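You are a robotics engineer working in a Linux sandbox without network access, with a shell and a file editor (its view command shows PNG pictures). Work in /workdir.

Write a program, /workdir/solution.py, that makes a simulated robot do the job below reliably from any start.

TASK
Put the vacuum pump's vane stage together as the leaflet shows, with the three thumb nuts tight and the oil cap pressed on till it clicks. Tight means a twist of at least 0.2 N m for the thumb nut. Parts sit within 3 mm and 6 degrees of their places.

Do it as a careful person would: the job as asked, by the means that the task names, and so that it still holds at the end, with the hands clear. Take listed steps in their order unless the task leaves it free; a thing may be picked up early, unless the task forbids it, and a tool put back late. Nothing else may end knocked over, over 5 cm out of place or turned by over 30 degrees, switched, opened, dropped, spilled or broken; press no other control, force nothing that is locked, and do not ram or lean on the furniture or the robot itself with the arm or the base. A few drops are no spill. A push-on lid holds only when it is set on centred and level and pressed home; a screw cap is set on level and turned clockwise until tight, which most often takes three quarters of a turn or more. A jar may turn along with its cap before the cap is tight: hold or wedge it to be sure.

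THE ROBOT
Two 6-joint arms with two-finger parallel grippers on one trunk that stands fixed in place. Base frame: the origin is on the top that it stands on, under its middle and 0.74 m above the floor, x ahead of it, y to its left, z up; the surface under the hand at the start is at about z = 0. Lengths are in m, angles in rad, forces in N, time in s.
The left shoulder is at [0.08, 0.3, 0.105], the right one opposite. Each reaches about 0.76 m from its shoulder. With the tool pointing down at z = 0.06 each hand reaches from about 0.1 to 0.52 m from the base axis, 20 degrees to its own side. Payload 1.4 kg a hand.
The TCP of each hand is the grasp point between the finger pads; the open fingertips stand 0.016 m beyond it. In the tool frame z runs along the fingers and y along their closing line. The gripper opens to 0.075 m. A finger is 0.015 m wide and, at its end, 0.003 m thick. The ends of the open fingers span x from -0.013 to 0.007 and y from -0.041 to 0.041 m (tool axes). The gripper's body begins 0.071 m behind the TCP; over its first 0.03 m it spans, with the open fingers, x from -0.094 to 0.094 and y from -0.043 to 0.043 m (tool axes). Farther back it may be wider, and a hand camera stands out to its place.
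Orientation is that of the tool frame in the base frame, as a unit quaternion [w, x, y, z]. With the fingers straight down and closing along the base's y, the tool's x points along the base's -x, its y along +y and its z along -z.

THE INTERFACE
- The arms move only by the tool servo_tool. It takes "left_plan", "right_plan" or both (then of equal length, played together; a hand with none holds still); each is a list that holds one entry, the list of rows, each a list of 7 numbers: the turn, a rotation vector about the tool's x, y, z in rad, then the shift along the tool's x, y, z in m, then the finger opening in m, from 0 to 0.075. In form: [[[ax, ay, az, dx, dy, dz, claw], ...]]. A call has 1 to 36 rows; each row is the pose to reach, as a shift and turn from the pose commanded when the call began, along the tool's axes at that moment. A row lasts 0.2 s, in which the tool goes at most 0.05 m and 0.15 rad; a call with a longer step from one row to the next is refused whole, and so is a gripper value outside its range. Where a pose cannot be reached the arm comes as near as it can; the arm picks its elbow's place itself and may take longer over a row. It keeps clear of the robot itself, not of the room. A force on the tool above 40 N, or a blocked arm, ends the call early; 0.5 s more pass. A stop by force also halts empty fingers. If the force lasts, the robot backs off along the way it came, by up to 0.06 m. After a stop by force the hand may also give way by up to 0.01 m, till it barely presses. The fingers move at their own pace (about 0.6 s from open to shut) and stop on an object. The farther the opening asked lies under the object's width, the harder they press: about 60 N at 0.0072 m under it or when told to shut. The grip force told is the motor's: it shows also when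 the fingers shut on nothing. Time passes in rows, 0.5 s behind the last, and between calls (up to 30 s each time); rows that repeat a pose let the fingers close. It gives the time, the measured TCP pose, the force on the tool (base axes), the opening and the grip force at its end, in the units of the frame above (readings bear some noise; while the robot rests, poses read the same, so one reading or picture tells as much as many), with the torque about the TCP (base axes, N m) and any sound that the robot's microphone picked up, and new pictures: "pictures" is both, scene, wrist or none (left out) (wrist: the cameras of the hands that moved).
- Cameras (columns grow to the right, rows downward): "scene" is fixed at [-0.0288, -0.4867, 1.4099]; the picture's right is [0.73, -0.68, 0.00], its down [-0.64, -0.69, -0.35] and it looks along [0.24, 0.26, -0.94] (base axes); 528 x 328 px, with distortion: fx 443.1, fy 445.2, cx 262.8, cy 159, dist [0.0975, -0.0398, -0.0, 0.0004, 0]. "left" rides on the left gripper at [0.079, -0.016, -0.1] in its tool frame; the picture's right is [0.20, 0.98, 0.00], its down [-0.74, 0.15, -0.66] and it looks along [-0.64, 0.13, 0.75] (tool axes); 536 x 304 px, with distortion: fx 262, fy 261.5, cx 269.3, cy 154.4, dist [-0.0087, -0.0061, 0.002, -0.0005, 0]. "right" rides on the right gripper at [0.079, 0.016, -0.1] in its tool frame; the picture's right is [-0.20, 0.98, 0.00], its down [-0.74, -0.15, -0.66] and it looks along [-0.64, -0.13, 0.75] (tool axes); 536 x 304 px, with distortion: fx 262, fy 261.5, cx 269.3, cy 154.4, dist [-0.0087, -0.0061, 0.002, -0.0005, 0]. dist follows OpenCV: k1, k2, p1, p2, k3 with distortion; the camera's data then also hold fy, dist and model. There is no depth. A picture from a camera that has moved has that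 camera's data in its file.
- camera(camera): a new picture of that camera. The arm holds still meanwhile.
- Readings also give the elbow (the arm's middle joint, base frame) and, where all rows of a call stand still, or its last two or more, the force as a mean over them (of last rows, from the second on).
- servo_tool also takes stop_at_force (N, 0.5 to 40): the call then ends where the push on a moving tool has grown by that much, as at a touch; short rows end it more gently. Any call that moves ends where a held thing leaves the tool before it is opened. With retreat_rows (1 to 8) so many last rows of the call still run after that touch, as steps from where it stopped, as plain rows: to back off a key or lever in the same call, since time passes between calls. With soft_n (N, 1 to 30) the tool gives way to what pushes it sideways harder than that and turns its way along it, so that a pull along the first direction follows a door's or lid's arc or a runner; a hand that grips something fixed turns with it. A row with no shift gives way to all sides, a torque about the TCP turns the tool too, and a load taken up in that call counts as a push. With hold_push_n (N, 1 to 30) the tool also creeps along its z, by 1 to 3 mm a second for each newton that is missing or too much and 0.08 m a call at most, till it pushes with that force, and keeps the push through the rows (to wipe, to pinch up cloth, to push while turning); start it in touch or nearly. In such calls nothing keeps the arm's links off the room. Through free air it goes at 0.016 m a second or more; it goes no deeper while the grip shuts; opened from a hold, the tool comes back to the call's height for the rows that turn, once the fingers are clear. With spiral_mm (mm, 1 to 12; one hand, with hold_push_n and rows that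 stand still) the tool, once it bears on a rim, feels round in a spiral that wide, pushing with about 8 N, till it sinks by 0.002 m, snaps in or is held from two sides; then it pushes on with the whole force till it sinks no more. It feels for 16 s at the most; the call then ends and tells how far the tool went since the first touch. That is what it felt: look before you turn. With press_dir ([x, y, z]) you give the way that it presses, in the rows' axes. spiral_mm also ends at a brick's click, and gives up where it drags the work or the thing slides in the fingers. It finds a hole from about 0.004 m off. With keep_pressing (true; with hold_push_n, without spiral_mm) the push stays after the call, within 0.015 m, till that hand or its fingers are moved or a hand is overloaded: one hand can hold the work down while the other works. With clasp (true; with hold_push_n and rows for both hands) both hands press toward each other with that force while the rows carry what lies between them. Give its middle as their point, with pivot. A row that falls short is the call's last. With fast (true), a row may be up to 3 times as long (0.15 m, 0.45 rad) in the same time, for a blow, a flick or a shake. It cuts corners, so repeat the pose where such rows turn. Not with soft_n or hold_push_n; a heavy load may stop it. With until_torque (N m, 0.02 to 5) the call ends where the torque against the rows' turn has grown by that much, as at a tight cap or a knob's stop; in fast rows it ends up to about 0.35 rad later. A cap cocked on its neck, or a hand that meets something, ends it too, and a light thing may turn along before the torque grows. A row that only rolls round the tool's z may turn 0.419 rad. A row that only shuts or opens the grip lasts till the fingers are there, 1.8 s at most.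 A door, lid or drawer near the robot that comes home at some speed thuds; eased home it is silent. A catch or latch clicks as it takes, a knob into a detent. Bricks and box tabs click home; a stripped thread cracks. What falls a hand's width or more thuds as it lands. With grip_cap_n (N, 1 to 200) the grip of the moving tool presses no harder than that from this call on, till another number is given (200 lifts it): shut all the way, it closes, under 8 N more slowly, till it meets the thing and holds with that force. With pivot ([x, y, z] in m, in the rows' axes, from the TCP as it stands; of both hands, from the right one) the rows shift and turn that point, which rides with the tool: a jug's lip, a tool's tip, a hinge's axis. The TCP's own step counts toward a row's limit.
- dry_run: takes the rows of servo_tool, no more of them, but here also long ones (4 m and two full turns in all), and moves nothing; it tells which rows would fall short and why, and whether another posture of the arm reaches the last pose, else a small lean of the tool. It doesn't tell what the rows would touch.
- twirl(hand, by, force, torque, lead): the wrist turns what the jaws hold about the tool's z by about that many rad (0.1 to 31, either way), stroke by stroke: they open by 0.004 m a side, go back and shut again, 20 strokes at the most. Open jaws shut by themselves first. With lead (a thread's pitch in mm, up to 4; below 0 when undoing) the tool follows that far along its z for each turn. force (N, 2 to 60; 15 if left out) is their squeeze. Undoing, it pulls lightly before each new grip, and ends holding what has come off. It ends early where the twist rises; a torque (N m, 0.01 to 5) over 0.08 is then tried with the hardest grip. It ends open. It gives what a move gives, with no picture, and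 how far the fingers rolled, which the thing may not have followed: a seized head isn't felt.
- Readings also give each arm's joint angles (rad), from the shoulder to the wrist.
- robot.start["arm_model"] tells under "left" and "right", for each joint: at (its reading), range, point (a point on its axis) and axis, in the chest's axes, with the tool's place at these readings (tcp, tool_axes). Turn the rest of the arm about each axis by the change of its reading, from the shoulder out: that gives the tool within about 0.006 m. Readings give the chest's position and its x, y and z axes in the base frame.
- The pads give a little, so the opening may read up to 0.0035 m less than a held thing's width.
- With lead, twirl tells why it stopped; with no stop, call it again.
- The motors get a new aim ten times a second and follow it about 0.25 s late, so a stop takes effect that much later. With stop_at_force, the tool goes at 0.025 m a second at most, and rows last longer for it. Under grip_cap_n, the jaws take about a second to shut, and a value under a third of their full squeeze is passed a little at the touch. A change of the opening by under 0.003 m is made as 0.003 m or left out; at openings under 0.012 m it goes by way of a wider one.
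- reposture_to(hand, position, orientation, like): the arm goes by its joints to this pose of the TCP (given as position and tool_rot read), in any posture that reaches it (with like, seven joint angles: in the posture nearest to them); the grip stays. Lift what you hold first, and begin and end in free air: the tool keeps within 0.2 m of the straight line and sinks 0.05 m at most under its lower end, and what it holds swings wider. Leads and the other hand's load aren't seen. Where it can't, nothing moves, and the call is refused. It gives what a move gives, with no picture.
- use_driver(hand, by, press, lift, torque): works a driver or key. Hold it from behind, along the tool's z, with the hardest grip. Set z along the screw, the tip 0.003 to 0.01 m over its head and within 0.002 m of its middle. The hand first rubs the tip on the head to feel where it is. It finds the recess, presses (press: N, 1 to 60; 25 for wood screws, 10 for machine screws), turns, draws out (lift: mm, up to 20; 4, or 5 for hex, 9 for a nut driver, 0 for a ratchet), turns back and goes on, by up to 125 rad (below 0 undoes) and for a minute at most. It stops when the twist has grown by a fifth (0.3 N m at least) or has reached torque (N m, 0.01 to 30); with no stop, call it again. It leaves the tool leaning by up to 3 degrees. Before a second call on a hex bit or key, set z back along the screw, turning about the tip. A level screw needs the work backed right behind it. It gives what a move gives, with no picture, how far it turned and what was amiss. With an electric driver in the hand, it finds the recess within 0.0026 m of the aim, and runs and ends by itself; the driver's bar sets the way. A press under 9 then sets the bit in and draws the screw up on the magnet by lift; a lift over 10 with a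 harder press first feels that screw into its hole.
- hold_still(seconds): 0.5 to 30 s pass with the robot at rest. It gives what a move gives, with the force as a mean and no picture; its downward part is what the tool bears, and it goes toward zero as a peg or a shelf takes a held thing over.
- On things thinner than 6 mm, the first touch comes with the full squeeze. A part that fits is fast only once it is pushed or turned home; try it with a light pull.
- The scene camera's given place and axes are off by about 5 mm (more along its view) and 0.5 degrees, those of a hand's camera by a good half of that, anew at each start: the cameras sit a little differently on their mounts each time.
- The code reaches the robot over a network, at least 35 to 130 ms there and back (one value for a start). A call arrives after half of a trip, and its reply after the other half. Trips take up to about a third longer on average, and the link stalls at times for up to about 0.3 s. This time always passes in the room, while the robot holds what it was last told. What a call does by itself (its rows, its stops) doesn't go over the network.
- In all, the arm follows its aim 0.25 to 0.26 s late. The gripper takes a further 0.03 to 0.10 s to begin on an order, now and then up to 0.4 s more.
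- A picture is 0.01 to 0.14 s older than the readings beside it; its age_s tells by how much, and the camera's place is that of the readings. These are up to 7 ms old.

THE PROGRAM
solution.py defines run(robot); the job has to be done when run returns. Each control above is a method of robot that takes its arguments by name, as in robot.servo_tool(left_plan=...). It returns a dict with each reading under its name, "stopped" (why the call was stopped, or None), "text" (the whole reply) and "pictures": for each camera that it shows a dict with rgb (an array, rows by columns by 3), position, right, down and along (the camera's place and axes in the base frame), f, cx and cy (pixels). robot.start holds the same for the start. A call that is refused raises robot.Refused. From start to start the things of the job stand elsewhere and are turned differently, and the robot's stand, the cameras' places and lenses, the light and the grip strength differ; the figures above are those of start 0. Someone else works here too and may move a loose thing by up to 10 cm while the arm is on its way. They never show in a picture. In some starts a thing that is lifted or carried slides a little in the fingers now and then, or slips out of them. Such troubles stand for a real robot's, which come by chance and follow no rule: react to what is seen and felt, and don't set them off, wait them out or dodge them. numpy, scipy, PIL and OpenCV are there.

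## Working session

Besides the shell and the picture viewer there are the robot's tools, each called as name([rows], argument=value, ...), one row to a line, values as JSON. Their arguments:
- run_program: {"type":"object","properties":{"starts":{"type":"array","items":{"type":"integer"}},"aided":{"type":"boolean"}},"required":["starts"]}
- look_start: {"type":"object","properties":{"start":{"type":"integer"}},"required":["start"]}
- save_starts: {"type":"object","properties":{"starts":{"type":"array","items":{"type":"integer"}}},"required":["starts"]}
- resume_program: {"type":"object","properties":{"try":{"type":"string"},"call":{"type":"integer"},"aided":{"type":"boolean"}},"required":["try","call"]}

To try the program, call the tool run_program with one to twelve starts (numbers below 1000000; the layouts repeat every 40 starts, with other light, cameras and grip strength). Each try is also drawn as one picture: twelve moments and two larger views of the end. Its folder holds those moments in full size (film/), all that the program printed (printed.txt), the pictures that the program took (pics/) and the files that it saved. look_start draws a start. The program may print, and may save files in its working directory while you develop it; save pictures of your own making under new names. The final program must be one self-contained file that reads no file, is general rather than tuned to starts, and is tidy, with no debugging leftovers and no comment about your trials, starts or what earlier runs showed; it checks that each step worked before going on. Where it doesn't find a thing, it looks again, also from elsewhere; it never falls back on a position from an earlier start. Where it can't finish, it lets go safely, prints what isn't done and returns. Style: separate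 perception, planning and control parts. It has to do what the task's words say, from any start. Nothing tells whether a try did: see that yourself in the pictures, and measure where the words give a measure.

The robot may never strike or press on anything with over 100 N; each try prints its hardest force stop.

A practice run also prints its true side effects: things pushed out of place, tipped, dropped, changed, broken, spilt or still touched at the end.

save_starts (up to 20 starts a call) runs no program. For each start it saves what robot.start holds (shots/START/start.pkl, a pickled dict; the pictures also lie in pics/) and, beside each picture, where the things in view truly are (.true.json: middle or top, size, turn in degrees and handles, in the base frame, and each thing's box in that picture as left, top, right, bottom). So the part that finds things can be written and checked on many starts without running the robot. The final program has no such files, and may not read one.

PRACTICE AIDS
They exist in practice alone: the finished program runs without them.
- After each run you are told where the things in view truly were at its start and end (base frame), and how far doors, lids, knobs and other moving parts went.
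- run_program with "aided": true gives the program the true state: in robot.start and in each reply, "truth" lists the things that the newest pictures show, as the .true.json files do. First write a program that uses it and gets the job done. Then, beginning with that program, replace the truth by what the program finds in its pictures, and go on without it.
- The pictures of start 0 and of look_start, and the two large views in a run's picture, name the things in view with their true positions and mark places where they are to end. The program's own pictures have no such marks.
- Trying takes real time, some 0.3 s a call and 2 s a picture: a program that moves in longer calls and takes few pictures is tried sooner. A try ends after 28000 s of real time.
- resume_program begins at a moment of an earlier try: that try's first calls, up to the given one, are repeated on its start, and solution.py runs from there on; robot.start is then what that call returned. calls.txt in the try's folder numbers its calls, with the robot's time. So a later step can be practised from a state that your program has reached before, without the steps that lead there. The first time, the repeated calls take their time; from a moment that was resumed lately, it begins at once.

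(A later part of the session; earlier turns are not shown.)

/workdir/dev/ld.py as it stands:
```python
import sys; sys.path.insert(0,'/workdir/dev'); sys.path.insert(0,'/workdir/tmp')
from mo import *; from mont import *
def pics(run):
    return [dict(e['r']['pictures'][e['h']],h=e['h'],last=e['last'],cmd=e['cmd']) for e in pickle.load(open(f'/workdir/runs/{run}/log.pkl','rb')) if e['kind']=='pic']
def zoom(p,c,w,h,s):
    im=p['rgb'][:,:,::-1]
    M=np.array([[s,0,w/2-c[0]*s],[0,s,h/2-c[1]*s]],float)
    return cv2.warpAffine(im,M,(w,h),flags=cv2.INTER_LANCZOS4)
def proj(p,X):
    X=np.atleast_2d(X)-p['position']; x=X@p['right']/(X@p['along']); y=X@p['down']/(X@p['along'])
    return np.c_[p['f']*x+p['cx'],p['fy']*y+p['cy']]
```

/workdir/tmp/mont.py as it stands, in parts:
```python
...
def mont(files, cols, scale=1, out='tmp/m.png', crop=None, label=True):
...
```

```bash
cd /workdir; python3 - <<'E'
import sys; sys.path.insert(0,'dev')
from ld import *; from edge import *
o=np.load('runs/008_start5/out.npy')
im=np.full((330,1920,3),255,np.uint8)
for j in range(6):
    x0=j*320; X=lambda v:int(x0+90+v*7000); Y=lambda v:int(280-v*7000)
    cv2.line(im,(X(-.01),Y(0)),(X(.03),Y(0)),0); cv2.line(im,(X(0),Y(-.005)),(X(0),Y(.035)),0); cv2.line(im,(X(0),Y(0)),(X(.03),Y(.03)),(200,200,200))
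    for v in(.01,.02): cv2.circle(im,(X(v),Y(0)),2,0); cv2.circle(im,(X(0),Y(v)),2,0)
    for i,r in enumerate(o):
        if r[j]: cv2.circle(im,(X(r[6+j]),Y(r[12+j]*r[j])),3,(0,0,255) if r[j]>0 else (255,0,0),-1 if i<25 else 1)
print('idle drift',(o[25:55,12:15]*1000).std(0),(o[55:,12:]*1000).std(0))
P=pics('008_start5')
mont([cv2.resize(p['rgb'][::-1,::-1,::-1],None,fx=1.79,fy=1.79,interpolation=cv2.INTER_CUBIC) for p in P],2,1,'tmp/a1.png')
cv2.imwrite('tmp/a.png',np.vstack([im[:,:1918],cv2.imread('tmp/a1.png')]))
E
```

```text
idle drift [1.1816 0.4364 0.5505] [ 1.1691 17.222   0.8089  0.6662  0.5621  0.4282]
```

View /workdir/tmp/a.png

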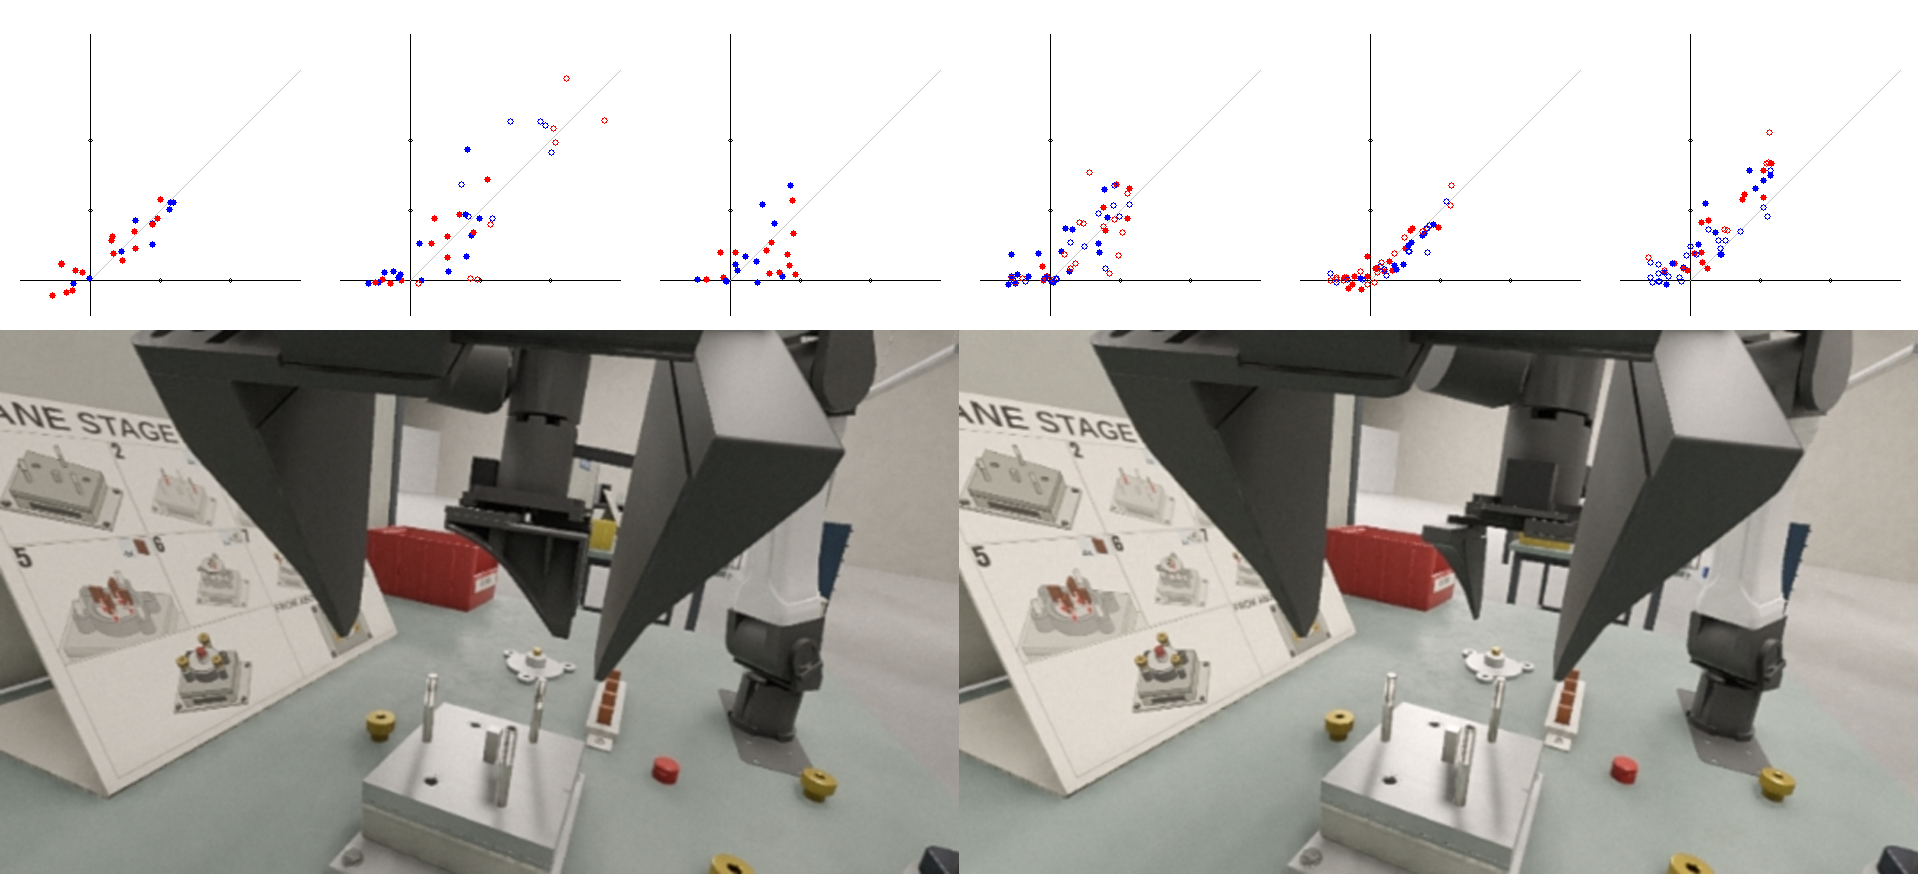

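```bash
cd /workdir; ls; ls dev tmp runs; wc -l dev/*.py solution.py; cat dev/kin.py
```

```text
dev
pics
runs
shots
solution.py
start0
tmp
dev:
__pycache__
edge.py
kin.py
ld.py
mo.py

runs:
003_start1
004_start2
005_start2
006_start2
007_start2
008_start5

tmp:
a.png
a0.png
a1.png
a2.png
a3.png
a4.png
b.png
ba0.py
cal.py
fing.py
fing0.pkl
fing2.py
gb.pkl
gb.py
gb2.pkl
gb2.py
gb3.py
kin0.py
mont.py
tab.py
  138 dev/edge.py
   64 dev/kin.py
   11 dev/ld.py
   68 dev/mo.py
   23 solution.py
  304 total
import numpy as np
from scipy.spatial.transform import Rotation as Rot
np.set_printoptions(precision=4,suppress=True,linewidth=170)
def R_of(q): return Rot.from_quat([q[1],q[2],q[3],q[0]]).as_matrix()
def q_of(R):
    q=Rot.from_matrix(R).as_quat(); return [float(q[3]),float(q[0]),float(q[1]),float(q[2])]
def expm(v): return Rot.from_rotvec(v).as_matrix()
def logm(R): return Rot.from_matrix(R).as_rotvec()
def pose(R,p):
    T=np.eye(4); T[:3,:3]=R; T[:3,3]=p; return T
def inv(T): return pose(T[:3,:3].T,-T[:3,:3].T@T[:3,3])
DOWN=np.diag([-1.,1,-1])
def ori(yaw=0,pitch=0,roll=0):
    return Rot.from_euler('z',yaw,degrees=True).as_matrix()@Rot.from_euler('y',-pitch,degrees=True).as_matrix()@Rot.from_euler('x',roll,degrees=True).as_matrix()@DOWN
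LO=np.array([-2.58309,-1.53589,0.03491,-1.53589,0.03491,-2.05949]); HI=np.array([3.01942,2.05949,3.05433,1.53589,3.10669,2.05949])
def chain(h):
    s=1 if h=='left' else -1
    pts=np.array([[.06,.3*s,-.0409],[.08,.3*s,0],[.08,.3*s,.264],[.02,.3*s,.509],[-.0195,.3*s,.583],[.02,.2647*s,.583]])+[0,0,.105]
    ax=np.array([[0,0,-s],[0,1,0],[0,1,0],[0,1,0],[-s,0,0],[0,1,0]],float)
    T=pose(np.array([[1,0,0],[0,0,-s],[0,s,0]],float),[.064,.1337*s,.688])
    return pts,ax,T
def fk(h,q,jac=False):
    pts,ax,T0=chain(h)
    M=np.eye(4); A=[];P=[]
    for j in range(6):
        A.append(M[:3,:3]@ax[j]); P.append(M[:3,:3]@pts[j]+M[:3,3])
        Q=expm(ax[j]*q[j]); M=M@pose(Q,pts[j]-Q@pts[j])
    T=M@T0
    if not jac: return T
    A=np.array(A);P=np.array(P)
    return T,np.r_[np.cross(A,T[:3,3]-P).T,A.T],P,A
def ik(h,T):
    s=1 if h=='left' else -1
    x,z=T[:3,0],T[:3,2]
    W=T[:3,3]-.1663*z-.044*x-[.06,.3*s,.105]
    az=np.arctan2(W[1],W[0]); r=np.array([np.cos(az),np.sin(az),0]); n=np.array([-r[1],r[0],0])
    phi=np.arctan2(z@r,z[2])%(2*np.pi)
    q5=np.arccos(np.clip(-s*(z@n),-1,1))
    a,b=W@r-.02-.074*np.sin(phi),W[2]-.074*np.cos(phi)
    l1,l2=.264,np.hypot(.06,.245); d=np.hypot(a,b)
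    c=(d*d-l1*l1-l2*l2)/(2*l1*l2)
    if abs(c)>1: return None
    e=np.arccos(c)
    q2=np.arctan2(a,b)-np.arctan2(l2*np.sin(e),l1+l2*np.cos(e)); q3=e+np.arctan2(.06,.245)
    q=np.array([-s*az,q2,q3,phi-q2-q3,q5,0])
    R=fk(h,q)[:3,:3].T@T[:3,:3]
    q[5]=-s*np.arctan2(R[1,0],R[0,0])
    return q
def ok(q,m=0.0): return q is not None and (q>LO+m).all() and (q<HI-m).all()
def joints(r,h): return np.array(r[h+'_joint angles'])[[0,1,3,4,5,6]]
def read(r,h): return pose(R_of(r[h+'_tool_rot']),r[h+'_position'])
if __name__=='__main__':
    import pickle
    for s in (0,1,12):
        d=pickle.load(open(f'/workdir/shots/{s}/start.pkl','rb'))
        for h in('left','right'):
            q=joints(d,h); T=read(d,h)
            print(h,q,ik(h,T),ik(h,fk(h,q))-q,(inv(T)@fk(h,q))[:3,3],logm((inv(T)@fk(h,q))[:3,:3]))
    for roll in (0,60,110):
        print('roll',roll)
        for r in np.arange(0.1,0.6,0.04):
            zs=[z for z in np.arange(0.0,0.3,0.005) if ok(ik('left',pose(ori(roll),[.06+r,.3,z])))]
            print(f'{r:.2f}',(round(min(zs),3),round(max(zs),3)) if zs else None,end='; ')
        print()
```

```bash
cd /workdir; cat dev/mo.py; cat dev/edge.py; cat dev/ld.py
```

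```text
from kin import *
import pickle
class Rob:
    def __init__(s,robot):
        s.r=robot; s.log=[]; s.last=robot.start; s.cmd={}; s.gap={'left':.075,'right':.075}
    def rec(s,kind,h,r,**k):
        if 'left_position' in r: s.last=r
        s.log.append(dict(kind=kind,h=h,r=r,cmd=dict(s.cmd),last=s.last if 'left_position' not in r else None,**k))
        if r.get('stopped'): print('STOP',r['stopped'])
        return r
    def q(s,h): return joints(s.last,h)
    def T(s,h): return read(s.last,h)
    def repo(s,h,T):
        r=s.r.reposture_to(hand=h,position=[float(v) for v in T[:3,3]],orientation=q_of(T[:3,:3]))
        s.cmd[h]=T.copy(); return s.rec('repo',h,r)
    def rows(s,h,Ts,gap=None,**k):
        if gap is not None: s.gap[h]=gap
        k.setdefault('pictures','none')
        r=None
        for i in range(0,len(Ts),36):
            I=inv(s.cmd[h]); rows=[[*map(float,logm((I@T)[:3,:3])),*map(float,(I@T)[:3,3]),s.gap[h]] for T in Ts[i:i+36]]
            r=s.r.servo_tool(**{h+'_plan':[rows]},**k)
            s.cmd[h]=Ts[i:i+36][-1].copy(); s.rec('rows',h,r,k=k)
        return r
    def goq(s,h,q,hold=0,step=.04,**k):
        q0=ik(h,s.cmd[h]); n=1
        while True:
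            Ts=[fk(h,q0+(q-q0)*i/n) for i in range(n+1)]
            D=[inv(a)@b for a,b in zip(Ts,Ts[1:])]
            if max(max(np.linalg.norm(d[:3,3])/step,np.linalg.norm(logm(d[:3,:3]))/.14) for d in D)<=1: break
            n+=1
        return s.rows(h,Ts[1:]+Ts[-1:]*hold,**k)
    def go(s,h,T,**k):
        q=ik(h,T)
        if not ok(q,0.01): print('unreachable',T[:3,3],q); return None
        return s.goq(h,q,**k)
    def pic(s,h):
        return s.rec('pic',h,s.r.camera(camera=h))
    def save(s,n='log.pkl'): pickle.dump(s.log,open(n,'wb'))
def cam_mount(h):
    s=1 if h=='left' else -1
    R=np.array([[.203*s,.9792,0],[-.7385,.1531*s,-.6567],[-.643,.1333*s,.7542]]).T
    u,_,vt=np.linalg.svd(R)
    return pose(u@vt,[.0787,-.0164*s,-.1002])
HAND=np.array([[0,.04,.016],[0,-.04,.016],[0,.085,-.07],[0,-.085,-.07],[.1,0,-.085],[-.09,0,-.08],[.1,.03,-.1],[.1,-.03,-.1]])
def low(T): return (HAND@T[:3,:3].T+T[:3,3])[:,2].min()
def views(h,tgt,n,rng,dist=(.13,.2),zmin=.06,maxtilt=45):
    out=[]
    from itertools import count
    for it in count():
        if len(out)>=n*15 or it>40000: break
        R=ori(rng.uniform(-180,180),rng.uniform(-maxtilt,maxtilt*.3),rng.uniform(-15,15))
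        M=cam_mount(h); d=np.array([rng.uniform(-.1,.1),-.24,1]); d/=np.linalg.norm(d)
        p=np.array(tgt)-R@(M[:3,:3]@d*rng.uniform(*dist)+M[:3,3])
        T=pose(R,p); q=ik(h,T)
        if ok(q,.06) and low(T)>zmin and abs(q[0])<1.6 and p[0]<.46 and np.hypot(*(T@M)[:2,3])>.12: out.append((q,T))
    # spread out
    sel=[out[0]]
    while len(sel)<min(n,len(out)):
        sel.append(max(out,key=lambda o:min(np.linalg.norm((o[1]@M)[:3,3]-(s_[1]@M)[:3,3]) for s_ in sel)))
    sel.sort(key=lambda o:o[0][5]); return sel
def safe_goq(R,h,q,zmin):
    q0=ik(h,R.cmd[h])
    for lift in np.arange(0,1,.05):
        m=(q0+q)/2; m[2]-=lift
        if all(low(fk(h,a+(b-a)*t))>zmin-.005 for a,b in((q0,m),(m,q)) for t in np.linspace(.2,.8,5)): break
    if lift>0: R.goq(h,m)
    R.goq(h,q,hold=2)
from kin import *
import cv2
from scipy.ndimage import map_coordinates
class Shape:
    """mm in, metres stored"""
    def __init__(s): s.curves=[]; s.cyls=[]; s.boxes=[]
    def seg(s,a,b,tag=''): s.curves.append(('seg',np.r_[a,b]*1e-3,tag))
    def circ(s,x,y,z,r,tag=''): s.curves.append(('circ',np.r_[x,y,z,r]*1e-3,tag))
    def cyl(s,x,y,r,z0,z1,rin=0,tag='',top=True,bot=True):
        s.cyls.append(np.r_[x,y,r,rin,z0,z1]*1e-3)
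        if top: s.circ(x,y,z1,r,tag)
        if bot: s.circ(x,y,z0,r,tag)
        for sg in(-1,1): s.curves.append(('sil',np.r_[np.r_[x,y,r,z0,z1]*1e-3,sg],tag))
    def box(s,x0,x1,y0,y1,z0,z1,tag='',bot=True,top=True,vert=True):
        s.boxes.append(np.r_[x0,y0,z0,x1,y1,z1]*1e-3); c=[(x0,y0),(x1,y0),(x1,y1),(x0,y1)]
        for a,b in zip(c,c[1:]+c[:1]):
            if top: s.seg((*a,z1),(*b,z1),tag)
            if bot: s.seg((*a,z0),(*b,z0),tag)
            if vert: s.seg((*a,z0),(*a,z1),tag)
    def counts(s,step):
        out=[]
        for k,p,_ in s.curves:
            L=np.linalg.norm(p[3:]-p[:3]) if k=='seg' else 2*np.pi*p[3] if k=='circ' else p[4]-p[3]
            out.append(max(1,int(abs(L)/step)))
        return out
    def sample(s,eye,counts):
        P=[];D=[];I=[]
        for i,((k,p,_),n) in enumerate(zip(s.curves,counts)):
            t=(np.arange(n)+.5)/n
            if k=='circ':
                c,sn=np.cos(2*np.pi*t),np.sin(2*np.pi*t); P.append(p[:3]+p[3]*np.c_[c,sn,0*t]); D.append(np.c_[-sn,c,0*t])
            else:
                if k=='seg': a,b=p[:3],p[3:]
                else:
                    v=eye[:2]-p[:2]; an=np.arctan2(v[1],v[0])+p[5]*np.arccos(min(1,p[2]/np.hypot(*v)))
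                    xy=p[:2]+p[2]*np.array([np.cos(an),np.sin(an)]); a,b=np.r_[xy,p[3]],np.r_[xy,p[4]]
                P.append(a+t[:,None]*(b-a)); D.append(np.tile((b-a)/np.linalg.norm(b-a),(n,1)))
            I.append(np.full(n,i))
        return np.concatenate(P),np.concatenate(D),np.concatenate(I)
    def hides(s,P,eye,e=2e-4):
        d=eye-P; d=np.where(abs(d)<1e-9,1e-9,d); hid=np.zeros(len(P),bool)
        for b in s.boxes:
            t0=(b[:3]+e-P)/d; t1=(b[3:]-e-P)/d
            hid|=np.maximum(np.minimum(t0,t1).max(1),0)<np.minimum(np.maximum(t0,t1).min(1),1)
        for x,y,r,rin,z0,z1 in s.cyls:
            ta,tb=(z0+e-P[:,2])/d[:,2],(z1-e-P[:,2])/d[:,2]
            lo=np.maximum(np.minimum(ta,tb),0); hi=np.minimum(np.maximum(ta,tb),1)
            o=P[:,:2]-[x,y]; A=(d[:,:2]**2).sum(1); B=(o*d[:,:2]).sum(1); C=(o*o).sum(1)
            f=lambda t:A*t*t+2*B*t+C
            hid|=(lo<hi)&(f(np.clip(-B/A,lo,hi))<(r-e)**2)&(np.maximum(f(lo),f(hi))>(rin+e)**2*(rin>0))
        return hid
class Pic:
    def __init__(s,p):
        s.p=p; s.rgb=p['rgb']; R=np.c_[p['right'],p['down'],p['along']]; u,_,vt=np.linalg.svd(R); s.T=pose(u@vt,p['position'])
        f=s.rgb.astype(np.float32); r,g,b=f[...,0],f[...,1],f[...,2]
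        L=cv2.GaussianBlur((r+g+b)/3,(0,0),.6); c1=cv2.GaussianBlur(r-g,(0,0),.9); c2=cv2.GaussianBlur((r+g)/2-b,(0,0),.9)
        s.ch=np.dstack([L,1.3*c1,.8*c2]); s.H,s.W=L.shape; s.mask=np.zeros(L.shape,bool)
    def proj(s,Y):
        p=s.p; x,y=Y[:,0]/Y[:,2],Y[:,1]/Y[:,2]; k1,k2,p1,p2,_=p['dist']; r2=x*x+y*y; k=1+k1*r2+k2*r2*r2
        return np.c_[p['f']*(x*k+2*p1*x*y+p2*(r2+2*x*x))+p['cx'],p['fy']*(y*k+p1*(r2+2*y*y)+2*p2*x*y)+p['cy']]
    def free(s,uv,m=2):
        ok=(uv[:,0]>m)&(uv[:,0]<s.W-1-m)&(uv[:,1]>m)&(uv[:,1]<s.H-1-m)
        i=np.clip(np.round(uv).astype(int),0,[s.W-1,s.H-1]); return ok&~s.mask[i[:,1],i[:,0]]
    def profile(s,uv,n,R):
        o=np.arange(-R-1,R+1.01,.5); t=np.c_[-n[:,1],n[:,0]]; acc=0
        for a in(-1,0,1):
            g=(uv+a*t)[:,None]+o[None,:,None]*n[:,None]
            acc=acc+cv2.remap(s.ch,g[...,0].astype(np.float32),g[...,1].astype(np.float32),cv2.INTER_CUBIC,borderMode=cv2.BORDER_REPLICATE)
        return o[1:-1],np.linalg.norm(acc[:,2:]-acc[:,:-2],axis=2)/3
    def find(s,uv,n,R):
        o,g=s.profile(uv,n,R); a,b,c=g[:,:-2],g[:,1:-1],g[:,2:]; o=o[1:-1]
        sc=np.where((b>=a)&(b>c)&(b>2.5),np.sqrt(b)*np.exp(-.5*(o/(.7*R))**2),0); k=sc.argmax(1); i=np.arange(len(k))
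        a,b,c=a[i,k],b[i,k],c[i,k]
        return o[k]+.25*(a-c)/np.minimum(a-2*b+c,-1e-6),np.where(sc[i,k]>0,b,0)
def tf(T,P): return P@T[:3,:3].T+T[:3,3]
def edges(pic,shape,C,counts):
    """C: part in camera"""
    eye=inv(C)[:3,3]; P,D,I=shape.sample(eye,counts); Y=tf(C,P); vis=(Y[:,2]>.02)&~shape.hides(P,eye)
    Y[:,2]=np.maximum(Y[:,2],.02)
    uv=pic.proj(Y); t=pic.proj(Y+1e-4*D@C[:3,:3].T)-uv; n=np.c_[t[:,1],-t[:,0]]/np.maximum(np.linalg.norm(t,axis=1),1e-9)[:,None]
    return uv,n,vis&pic.free(uv),I
def draw(pic,uvs,c=None,s=3,w=None,h=None):
    if c is None: c=(pic.W/2,pic.H/2); w,h=int(pic.W*s),int(pic.H*s)
    M=np.array([[s,0,w/2-c[0]*s],[0,s,h/2-c[1]*s]],float)
    im=cv2.warpAffine(pic.rgb[:,:,::-1],M,(w,h),flags=cv2.INTER_LANCZOS4)
    for uv,col in zip(uvs,[(0,0,255),(0,255,0),(255,0,0),(0,255,255)]*9):
        for u in uv@M[:,:2].T+M[:,2]:
            if abs(u).max()<1e4: cv2.circle(im,(int(u[0]*4),int(u[1]*4)),3,col,-1,cv2.LINE_AA,2)
    return im[::-1,::-1].copy()
def bump(T,d): return pose(expm(d[:3])@T[:3,:3],T[:3,3]+d[3:])
def coarse(pic,shape,C,R=30,rolls=(-4,-2,0,2,4)):
    cn=shape.counts(.004); best=None
    gx=cv2.Sobel(pic.ch,-1,1,0)/8; gy=cv2.Sobel(pic.ch,-1,0,1)/8
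    G=[]
    for k in range(8):
        a=k*np.pi/8; g=np.linalg.norm(gx*np.cos(a)+gy*np.sin(a),axis=2); g2=np.linalg.norm(-gx*np.sin(a)+gy*np.cos(a),axis=2)
        g=np.clip(g-g2,0,None); g=g/(g+4); g[pic.mask]=.1
        G.append(np.pad(cv2.GaussianBlur(cv2.dilate(g.astype(np.float32),np.ones((3,3))),(0,0),1),R,constant_values=.1))
    v=C[:3,3]/np.linalg.norm(C[:3,3])
    for ro in rolls:
        C1=pose(expm(v*np.radians(ro)),[0,0,0])@C; uv,n,vis,_=edges(pic,shape,C1,cn); acc=0
        for (u,w),a in zip(np.round(uv[vis]).astype(int),np.round(np.arctan2(n[vis,1],n[vis,0])/np.pi*8).astype(int)%8): acc=acc+G[a][w:w+2*R+1,u:u+2*R+1]
        acc/=vis.sum(); k=np.unravel_index(acc.argmax(),acc.shape)
        if best is None or acc[k]>best[0]: best=(acc[k],C1,k[1]-R,k[0]-R)
    _,C1,du,dv=best; w=v/v[2]+[du/262,dv/262,0]; w/=np.linalg.norm(w)
    return pose(expm(np.cross(v,w)),[0,0,0])@C1
def fitgeom(build,G,free,views,Rs=(5,3,2,1.5,1.5),prior=(.05,.01),gp=3,step=.0015):
    """views: list of [pic,C]"""
    G=dict(G); G0=dict(G); cn=build(G).counts(step); nf=len(free); C0=[v[1].copy() for v in views]
    for R in Rs:
        sh=build(G); shs=[build({**G,k:G[k]+.01}) for k in free]; n=nf+6*len(views); H=np.zeros((n,n)); g=np.zeros(n); res=[]
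        for vi,(pic,C) in enumerate(views):
            uv,nr,vis,I=edges(pic,sh,C,cn); eye=inv(C)[:3,3]; P=sh.sample(eye,cn)[0][vis]; uv,nr=uv[vis],nr[vis]
            off,st=pic.find(uv,nr,R); J=np.zeros((len(uv),n))
            for k,s2 in enumerate(shs): J[:,k]=((pic.proj(tf(C,s2.sample(eye,cn)[0][vis]))-uv)*nr).sum(1)/.01
            for k in range(6): J[:,nf+6*vi+k]=((pic.proj(tf(bump(C,np.eye(6)[k]*1e-6),P))-uv)*nr).sum(1)/1e-6
            w=st/(st+6)/(1+(off/(.25*R))**2)/.5**2/3; H+=J.T@(J*w[:,None]); g+=J.T@(w*off); res.append(np.c_[off,st,I[vis]])
            pw=np.r_[[prior[0]]*3,[prior[1]]*3]**-2.; sl=slice(nf+6*vi,nf+6*vi+6); H[sl,sl]+=np.diag(pw)
            g[sl]+=pw*np.r_[logm(C0[vi][:3,:3]@C[:3,:3].T),C0[vi][:3,3]-C[:3,3]]
        H[:nf,:nf]+=np.eye(nf)/gp**2; g[:nf]+=np.array([G0[k]-G[k] for k in free])/gp**2
        d=np.linalg.solve(H,g)
        for k,name in enumerate(free): G[name]+=d[k]
        for vi,v in enumerate(views): v[1]=bump(v[1],d[nf+6*vi:][:6])
    sd=np.sqrt(np.diag(np.linalg.inv(H)))
    r=np.concatenate(res); print('inl',((abs(r[:,0])<.6)&(r[:,1]>0)).mean().round(2),' '.join(f'{k}={G[k]:.2f}({sd[i]:.2f})' for i,k in enumerate(free)))
    return G
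def show(views,sh,s,w,h,out,cols,at=(0,0,0),step=.0015):
    from mont import mont
    ims=[]
    for pic,C in views:
        uv,n,vis,_=edges(pic,sh,C,sh.counts(step)); ims.append(draw(pic,[uv[vis]],pic.proj(tf(C,np.array([at],float)))[0],s,w,h))
    mont(ims,cols,1,out)
def crude_mask(pic,h):
    m=np.zeros((304,536),np.uint8)
    for poly in ([[200,200],[185,195],[52,70],[90,0],[170,0]],[[330,175],[345,175],[460,30],[460,0],[315,0]],[[80,0],[460,0],[460,40],[80,45]]):
        p=np.array(poly); p=np.c_[535-p[:,0],303-p[:,1]] if h=='right' else np.c_[p[:,0]+3,303-p[:,1]]
        cv2.fillPoly(m,[p.astype(np.int32)],1)
    pic.mask=cv2.dilate(m,np.ones((7,7)))>0
import sys; sys.path.insert(0,'/workdir/dev'); sys.path.insert(0,'/workdir/tmp')
from mo import *; from mont import *
def pics(run):
    return [dict(e['r']['pictures'][e['h']],h=e['h'],last=e['last'],cmd=e['cmd']) for e in pickle.load(open(f'/workdir/runs/{run}/log.pkl','rb')) if e['kind']=='pic']
def zoom(p,c,w,h,s):
    im=p['rgb'][:,:,::-1]
    M=np.array([[s,0,w/2-c[0]*s],[0,s,h/2-c[1]*s]],float)
    return cv2.warpAffine(im,M,(w,h),flags=cv2.INTER_LANCZOS4)
def proj(p,X):
    X=np.atleast_2d(X)-p['position']; x=X@p['right']/(X@p['along']); y=X@p['down']/(X@p['along'])
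    return np.c_[p['f']*x+p['cx'],p['fy']*y+p['cy']]
```

```bash
cd /workdir; cat solution.py; cat tmp/cal.py; cat tmp/mont.py
```

```text
import sys,time; sys.path.insert(0,'/workdir/dev')
from mo import *
def qfine(r,h):
    q=joints(r,h); T,J,_,_=fk(h,q,True); M=read(r,h)
    e=np.r_[M[:3,3]-T[:3,3],logm(M[:3,:3]@T[:3,:3].T)]; W=np.r_[[1e-4]*3,[8e-4]*3]**-2.
    return q+np.linalg.solve(J.T@(W[:,None]*J)+np.eye(6)/7e-4**2,J.T@(W*e))
def run(robot):
    R=Rob(robot); rng=np.random.default_rng(1); h='right'
    R.repo('left',pose(ori(-80,35),[.27,.16,.2])); R.repo(h,pose(ori(0),[.27,-.1,.15])); R.pic('left')
    R.go(h,pose(ori(90),[.27,-.1,.15]),hold=2); R.pic('left')
    R.go(h,pose(ori(30,10),[.36,-.15,.13]),hold=2)
    d=np.array([.009,.024,.019,.024,.02,.018]); c=np.array([0,-.005,-.003,0,0,0])
    out=[]; t0=time.time(); s0=R.last['time_s']
    q0=qfine(R.last,h)
    for i in range(70):
        q=qfine(R.last,h); D=rng.uniform(-.006,.012,6); s=np.where(q>q0,-1,1); 
        act=np.ones(6) if i<25 else np.array([0,0,0,1,1,1]) if i<55 else np.array([0,1,0,0,0,0])
        if i>=55: D[1]=rng.uniform(0,.03)
        kick=q+c+act*s*(d+D); cen=q+c+act*s*np.maximum(D,0)
        R.rows(h,[fk(h,kick)]*4+[fk(h,cen)])
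        out.append(np.r_[act*s,D,qfine(R.last,h)-q])
    print(time.time()-t0,R.last['time_s']-s0)
    np.save('out.npy',out); R.save()
import sys; sys.path.insert(0,'dev')
from ld import *; from edge import *
from scipy.optimize import least_squares
P=pics('006_start2'); _,Cs=pickle.load(open('tmp/gb2.pkl','rb'))
D=[]
for p,C in zip(P[:12]+P[27:39],Cs):
    C=C.copy(); C[:3,3]*=47/48; h=p['h']; pic=Pic(p); q=ik(h,pic.T@inv(cam_mount(h))); D.append((h,q,C,ik(h,p['cmd'][h])-q))
print(np.array([d[1]-joints(p['last'],d[0]) for d,p in zip(D,P[:12]+P[27:39])]).mean(0))
mount={'right':[-.31,0,-.2,.95,-.19,-2.68],'left':[-.08,-.27,-.08,1.05,-.16,-.86]}
M={h:cam_mount(h)@pose(expm(np.radians(m[:3])),np.array(m[3:])*1e-3) for h,m in mount.items()}
def grav(h,q):
    T,J,Pj,A=fk(h,q,True); ms=[(1.3,(Pj[1]+Pj[2])/2,2),(1.0,(Pj[2]+Pj[3])/2,3),(.4,Pj[4],4),(.4,Pj[5],5),(.8,T[:3,3]-.1*T[:3,2]-.035*T[:3,0],6)]
    return np.array([sum(np.cross(c-Pj[j],[0,0,-9.81*m])@A[j] for m,c,n in ms if n>j) for j in range(6)])
GR=[grav(h,q) for h,q,_,_ in D]
def run(use):
    def f(x,raw=False):
        W=pose(expm([0,0,x[3]]),x[:3]); r=[]
        for (h,q,C,e),g in zip(D,GR):
            y=x[4:].reshape(2,-1)[int(h=='left')]; dq=y[:6].copy(); B=np.eye(4); Mm=M[h]
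            if 'g' in use: dq+=y[6:12]*g
            if 'b' in use: dq+=y[12:18]*np.tanh(e/.005)
            if 's' in use: dq+=y[18:24]*(q-[.8,.3,1.4,1.3,1.57,0])
            if 'B' in use: B=pose(expm(y[24:27]),y[27:30])
            if 'M' in use: Mm=Mm@pose(expm(y[30:33]),y[33:36])
            E=inv(W)@B@fk(h,q+dq)@Mm@C; r.append(np.r_[logm(E[:3,:3])/.002,E[:3,3]/.0003])
        if raw: return np.array(r)*np.r_[[np.degrees(.002)]*3,[.3]*3]
        return np.r_[np.ravel(r),x[4:]/np.tile(np.r_[[.05]*6,[.02]*6,[.01]*6,[.02]*6,[.02]*3,[.005]*3,[.03]*3,[.005]*3],2)]
    s=least_squares(f,np.r_[.3,0,.05,0,np.zeros(72)],loss='soft_l1',f_scale=2); x=s.x; r=f(x,True)
    print(use,'rms right',np.sqrt((r[:12]**2).mean(0)).round(2),'left',np.sqrt((r[12:]**2).mean(0)).round(2),x[:4])
    for y in x[4:].reshape(2,6,6): print('   ',' | '.join(n+' '+' '.join(f'{v*1000:.0f}' for v in row) for n,row in zip('ogbsBM',y) if n in 'o'+use))
    return r
for u in ['','g','b','s','M','gb','gbs','gbM']: r=run(u)
print(r.round(1)[12:])
import sys, cv2, numpy as np
def mont(files, cols, scale=1, out='tmp/m.png', crop=None, label=True):
    ims=[]
    for f in files:
        im=cv2.imread(f) if isinstance(f,str) else f
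        if crop: im=im[crop[1]:crop[3],crop[0]:crop[2]]
        im=cv2.resize(im,None,fx=scale,fy=scale,interpolation=cv2.INTER_CUBIC if scale>1 else cv2.INTER_AREA)
        if label and isinstance(f,str): cv2.putText(im,f[-28:],(3,12),0,0.4,(0,255,255),1)
        ims.append(im)
    h=max(i.shape[0] for i in ims); w=max(i.shape[1] for i in ims)
    rows=(len(ims)+cols-1)//cols
    M=np.zeros((rows*h,cols*w,3),np.uint8)
    for k,i in enumerate(ims):
        M[k//cols*h:k//cols*h+i.shape[0],k%cols*w:k%cols*w+i.shape[1]]=i
    cv2.imwrite(out,M)
if __name__=='__main__':
    mont(sys.argv[4:],int(sys.argv[1]),float(sys.argv[2]),sys.argv[3])
```

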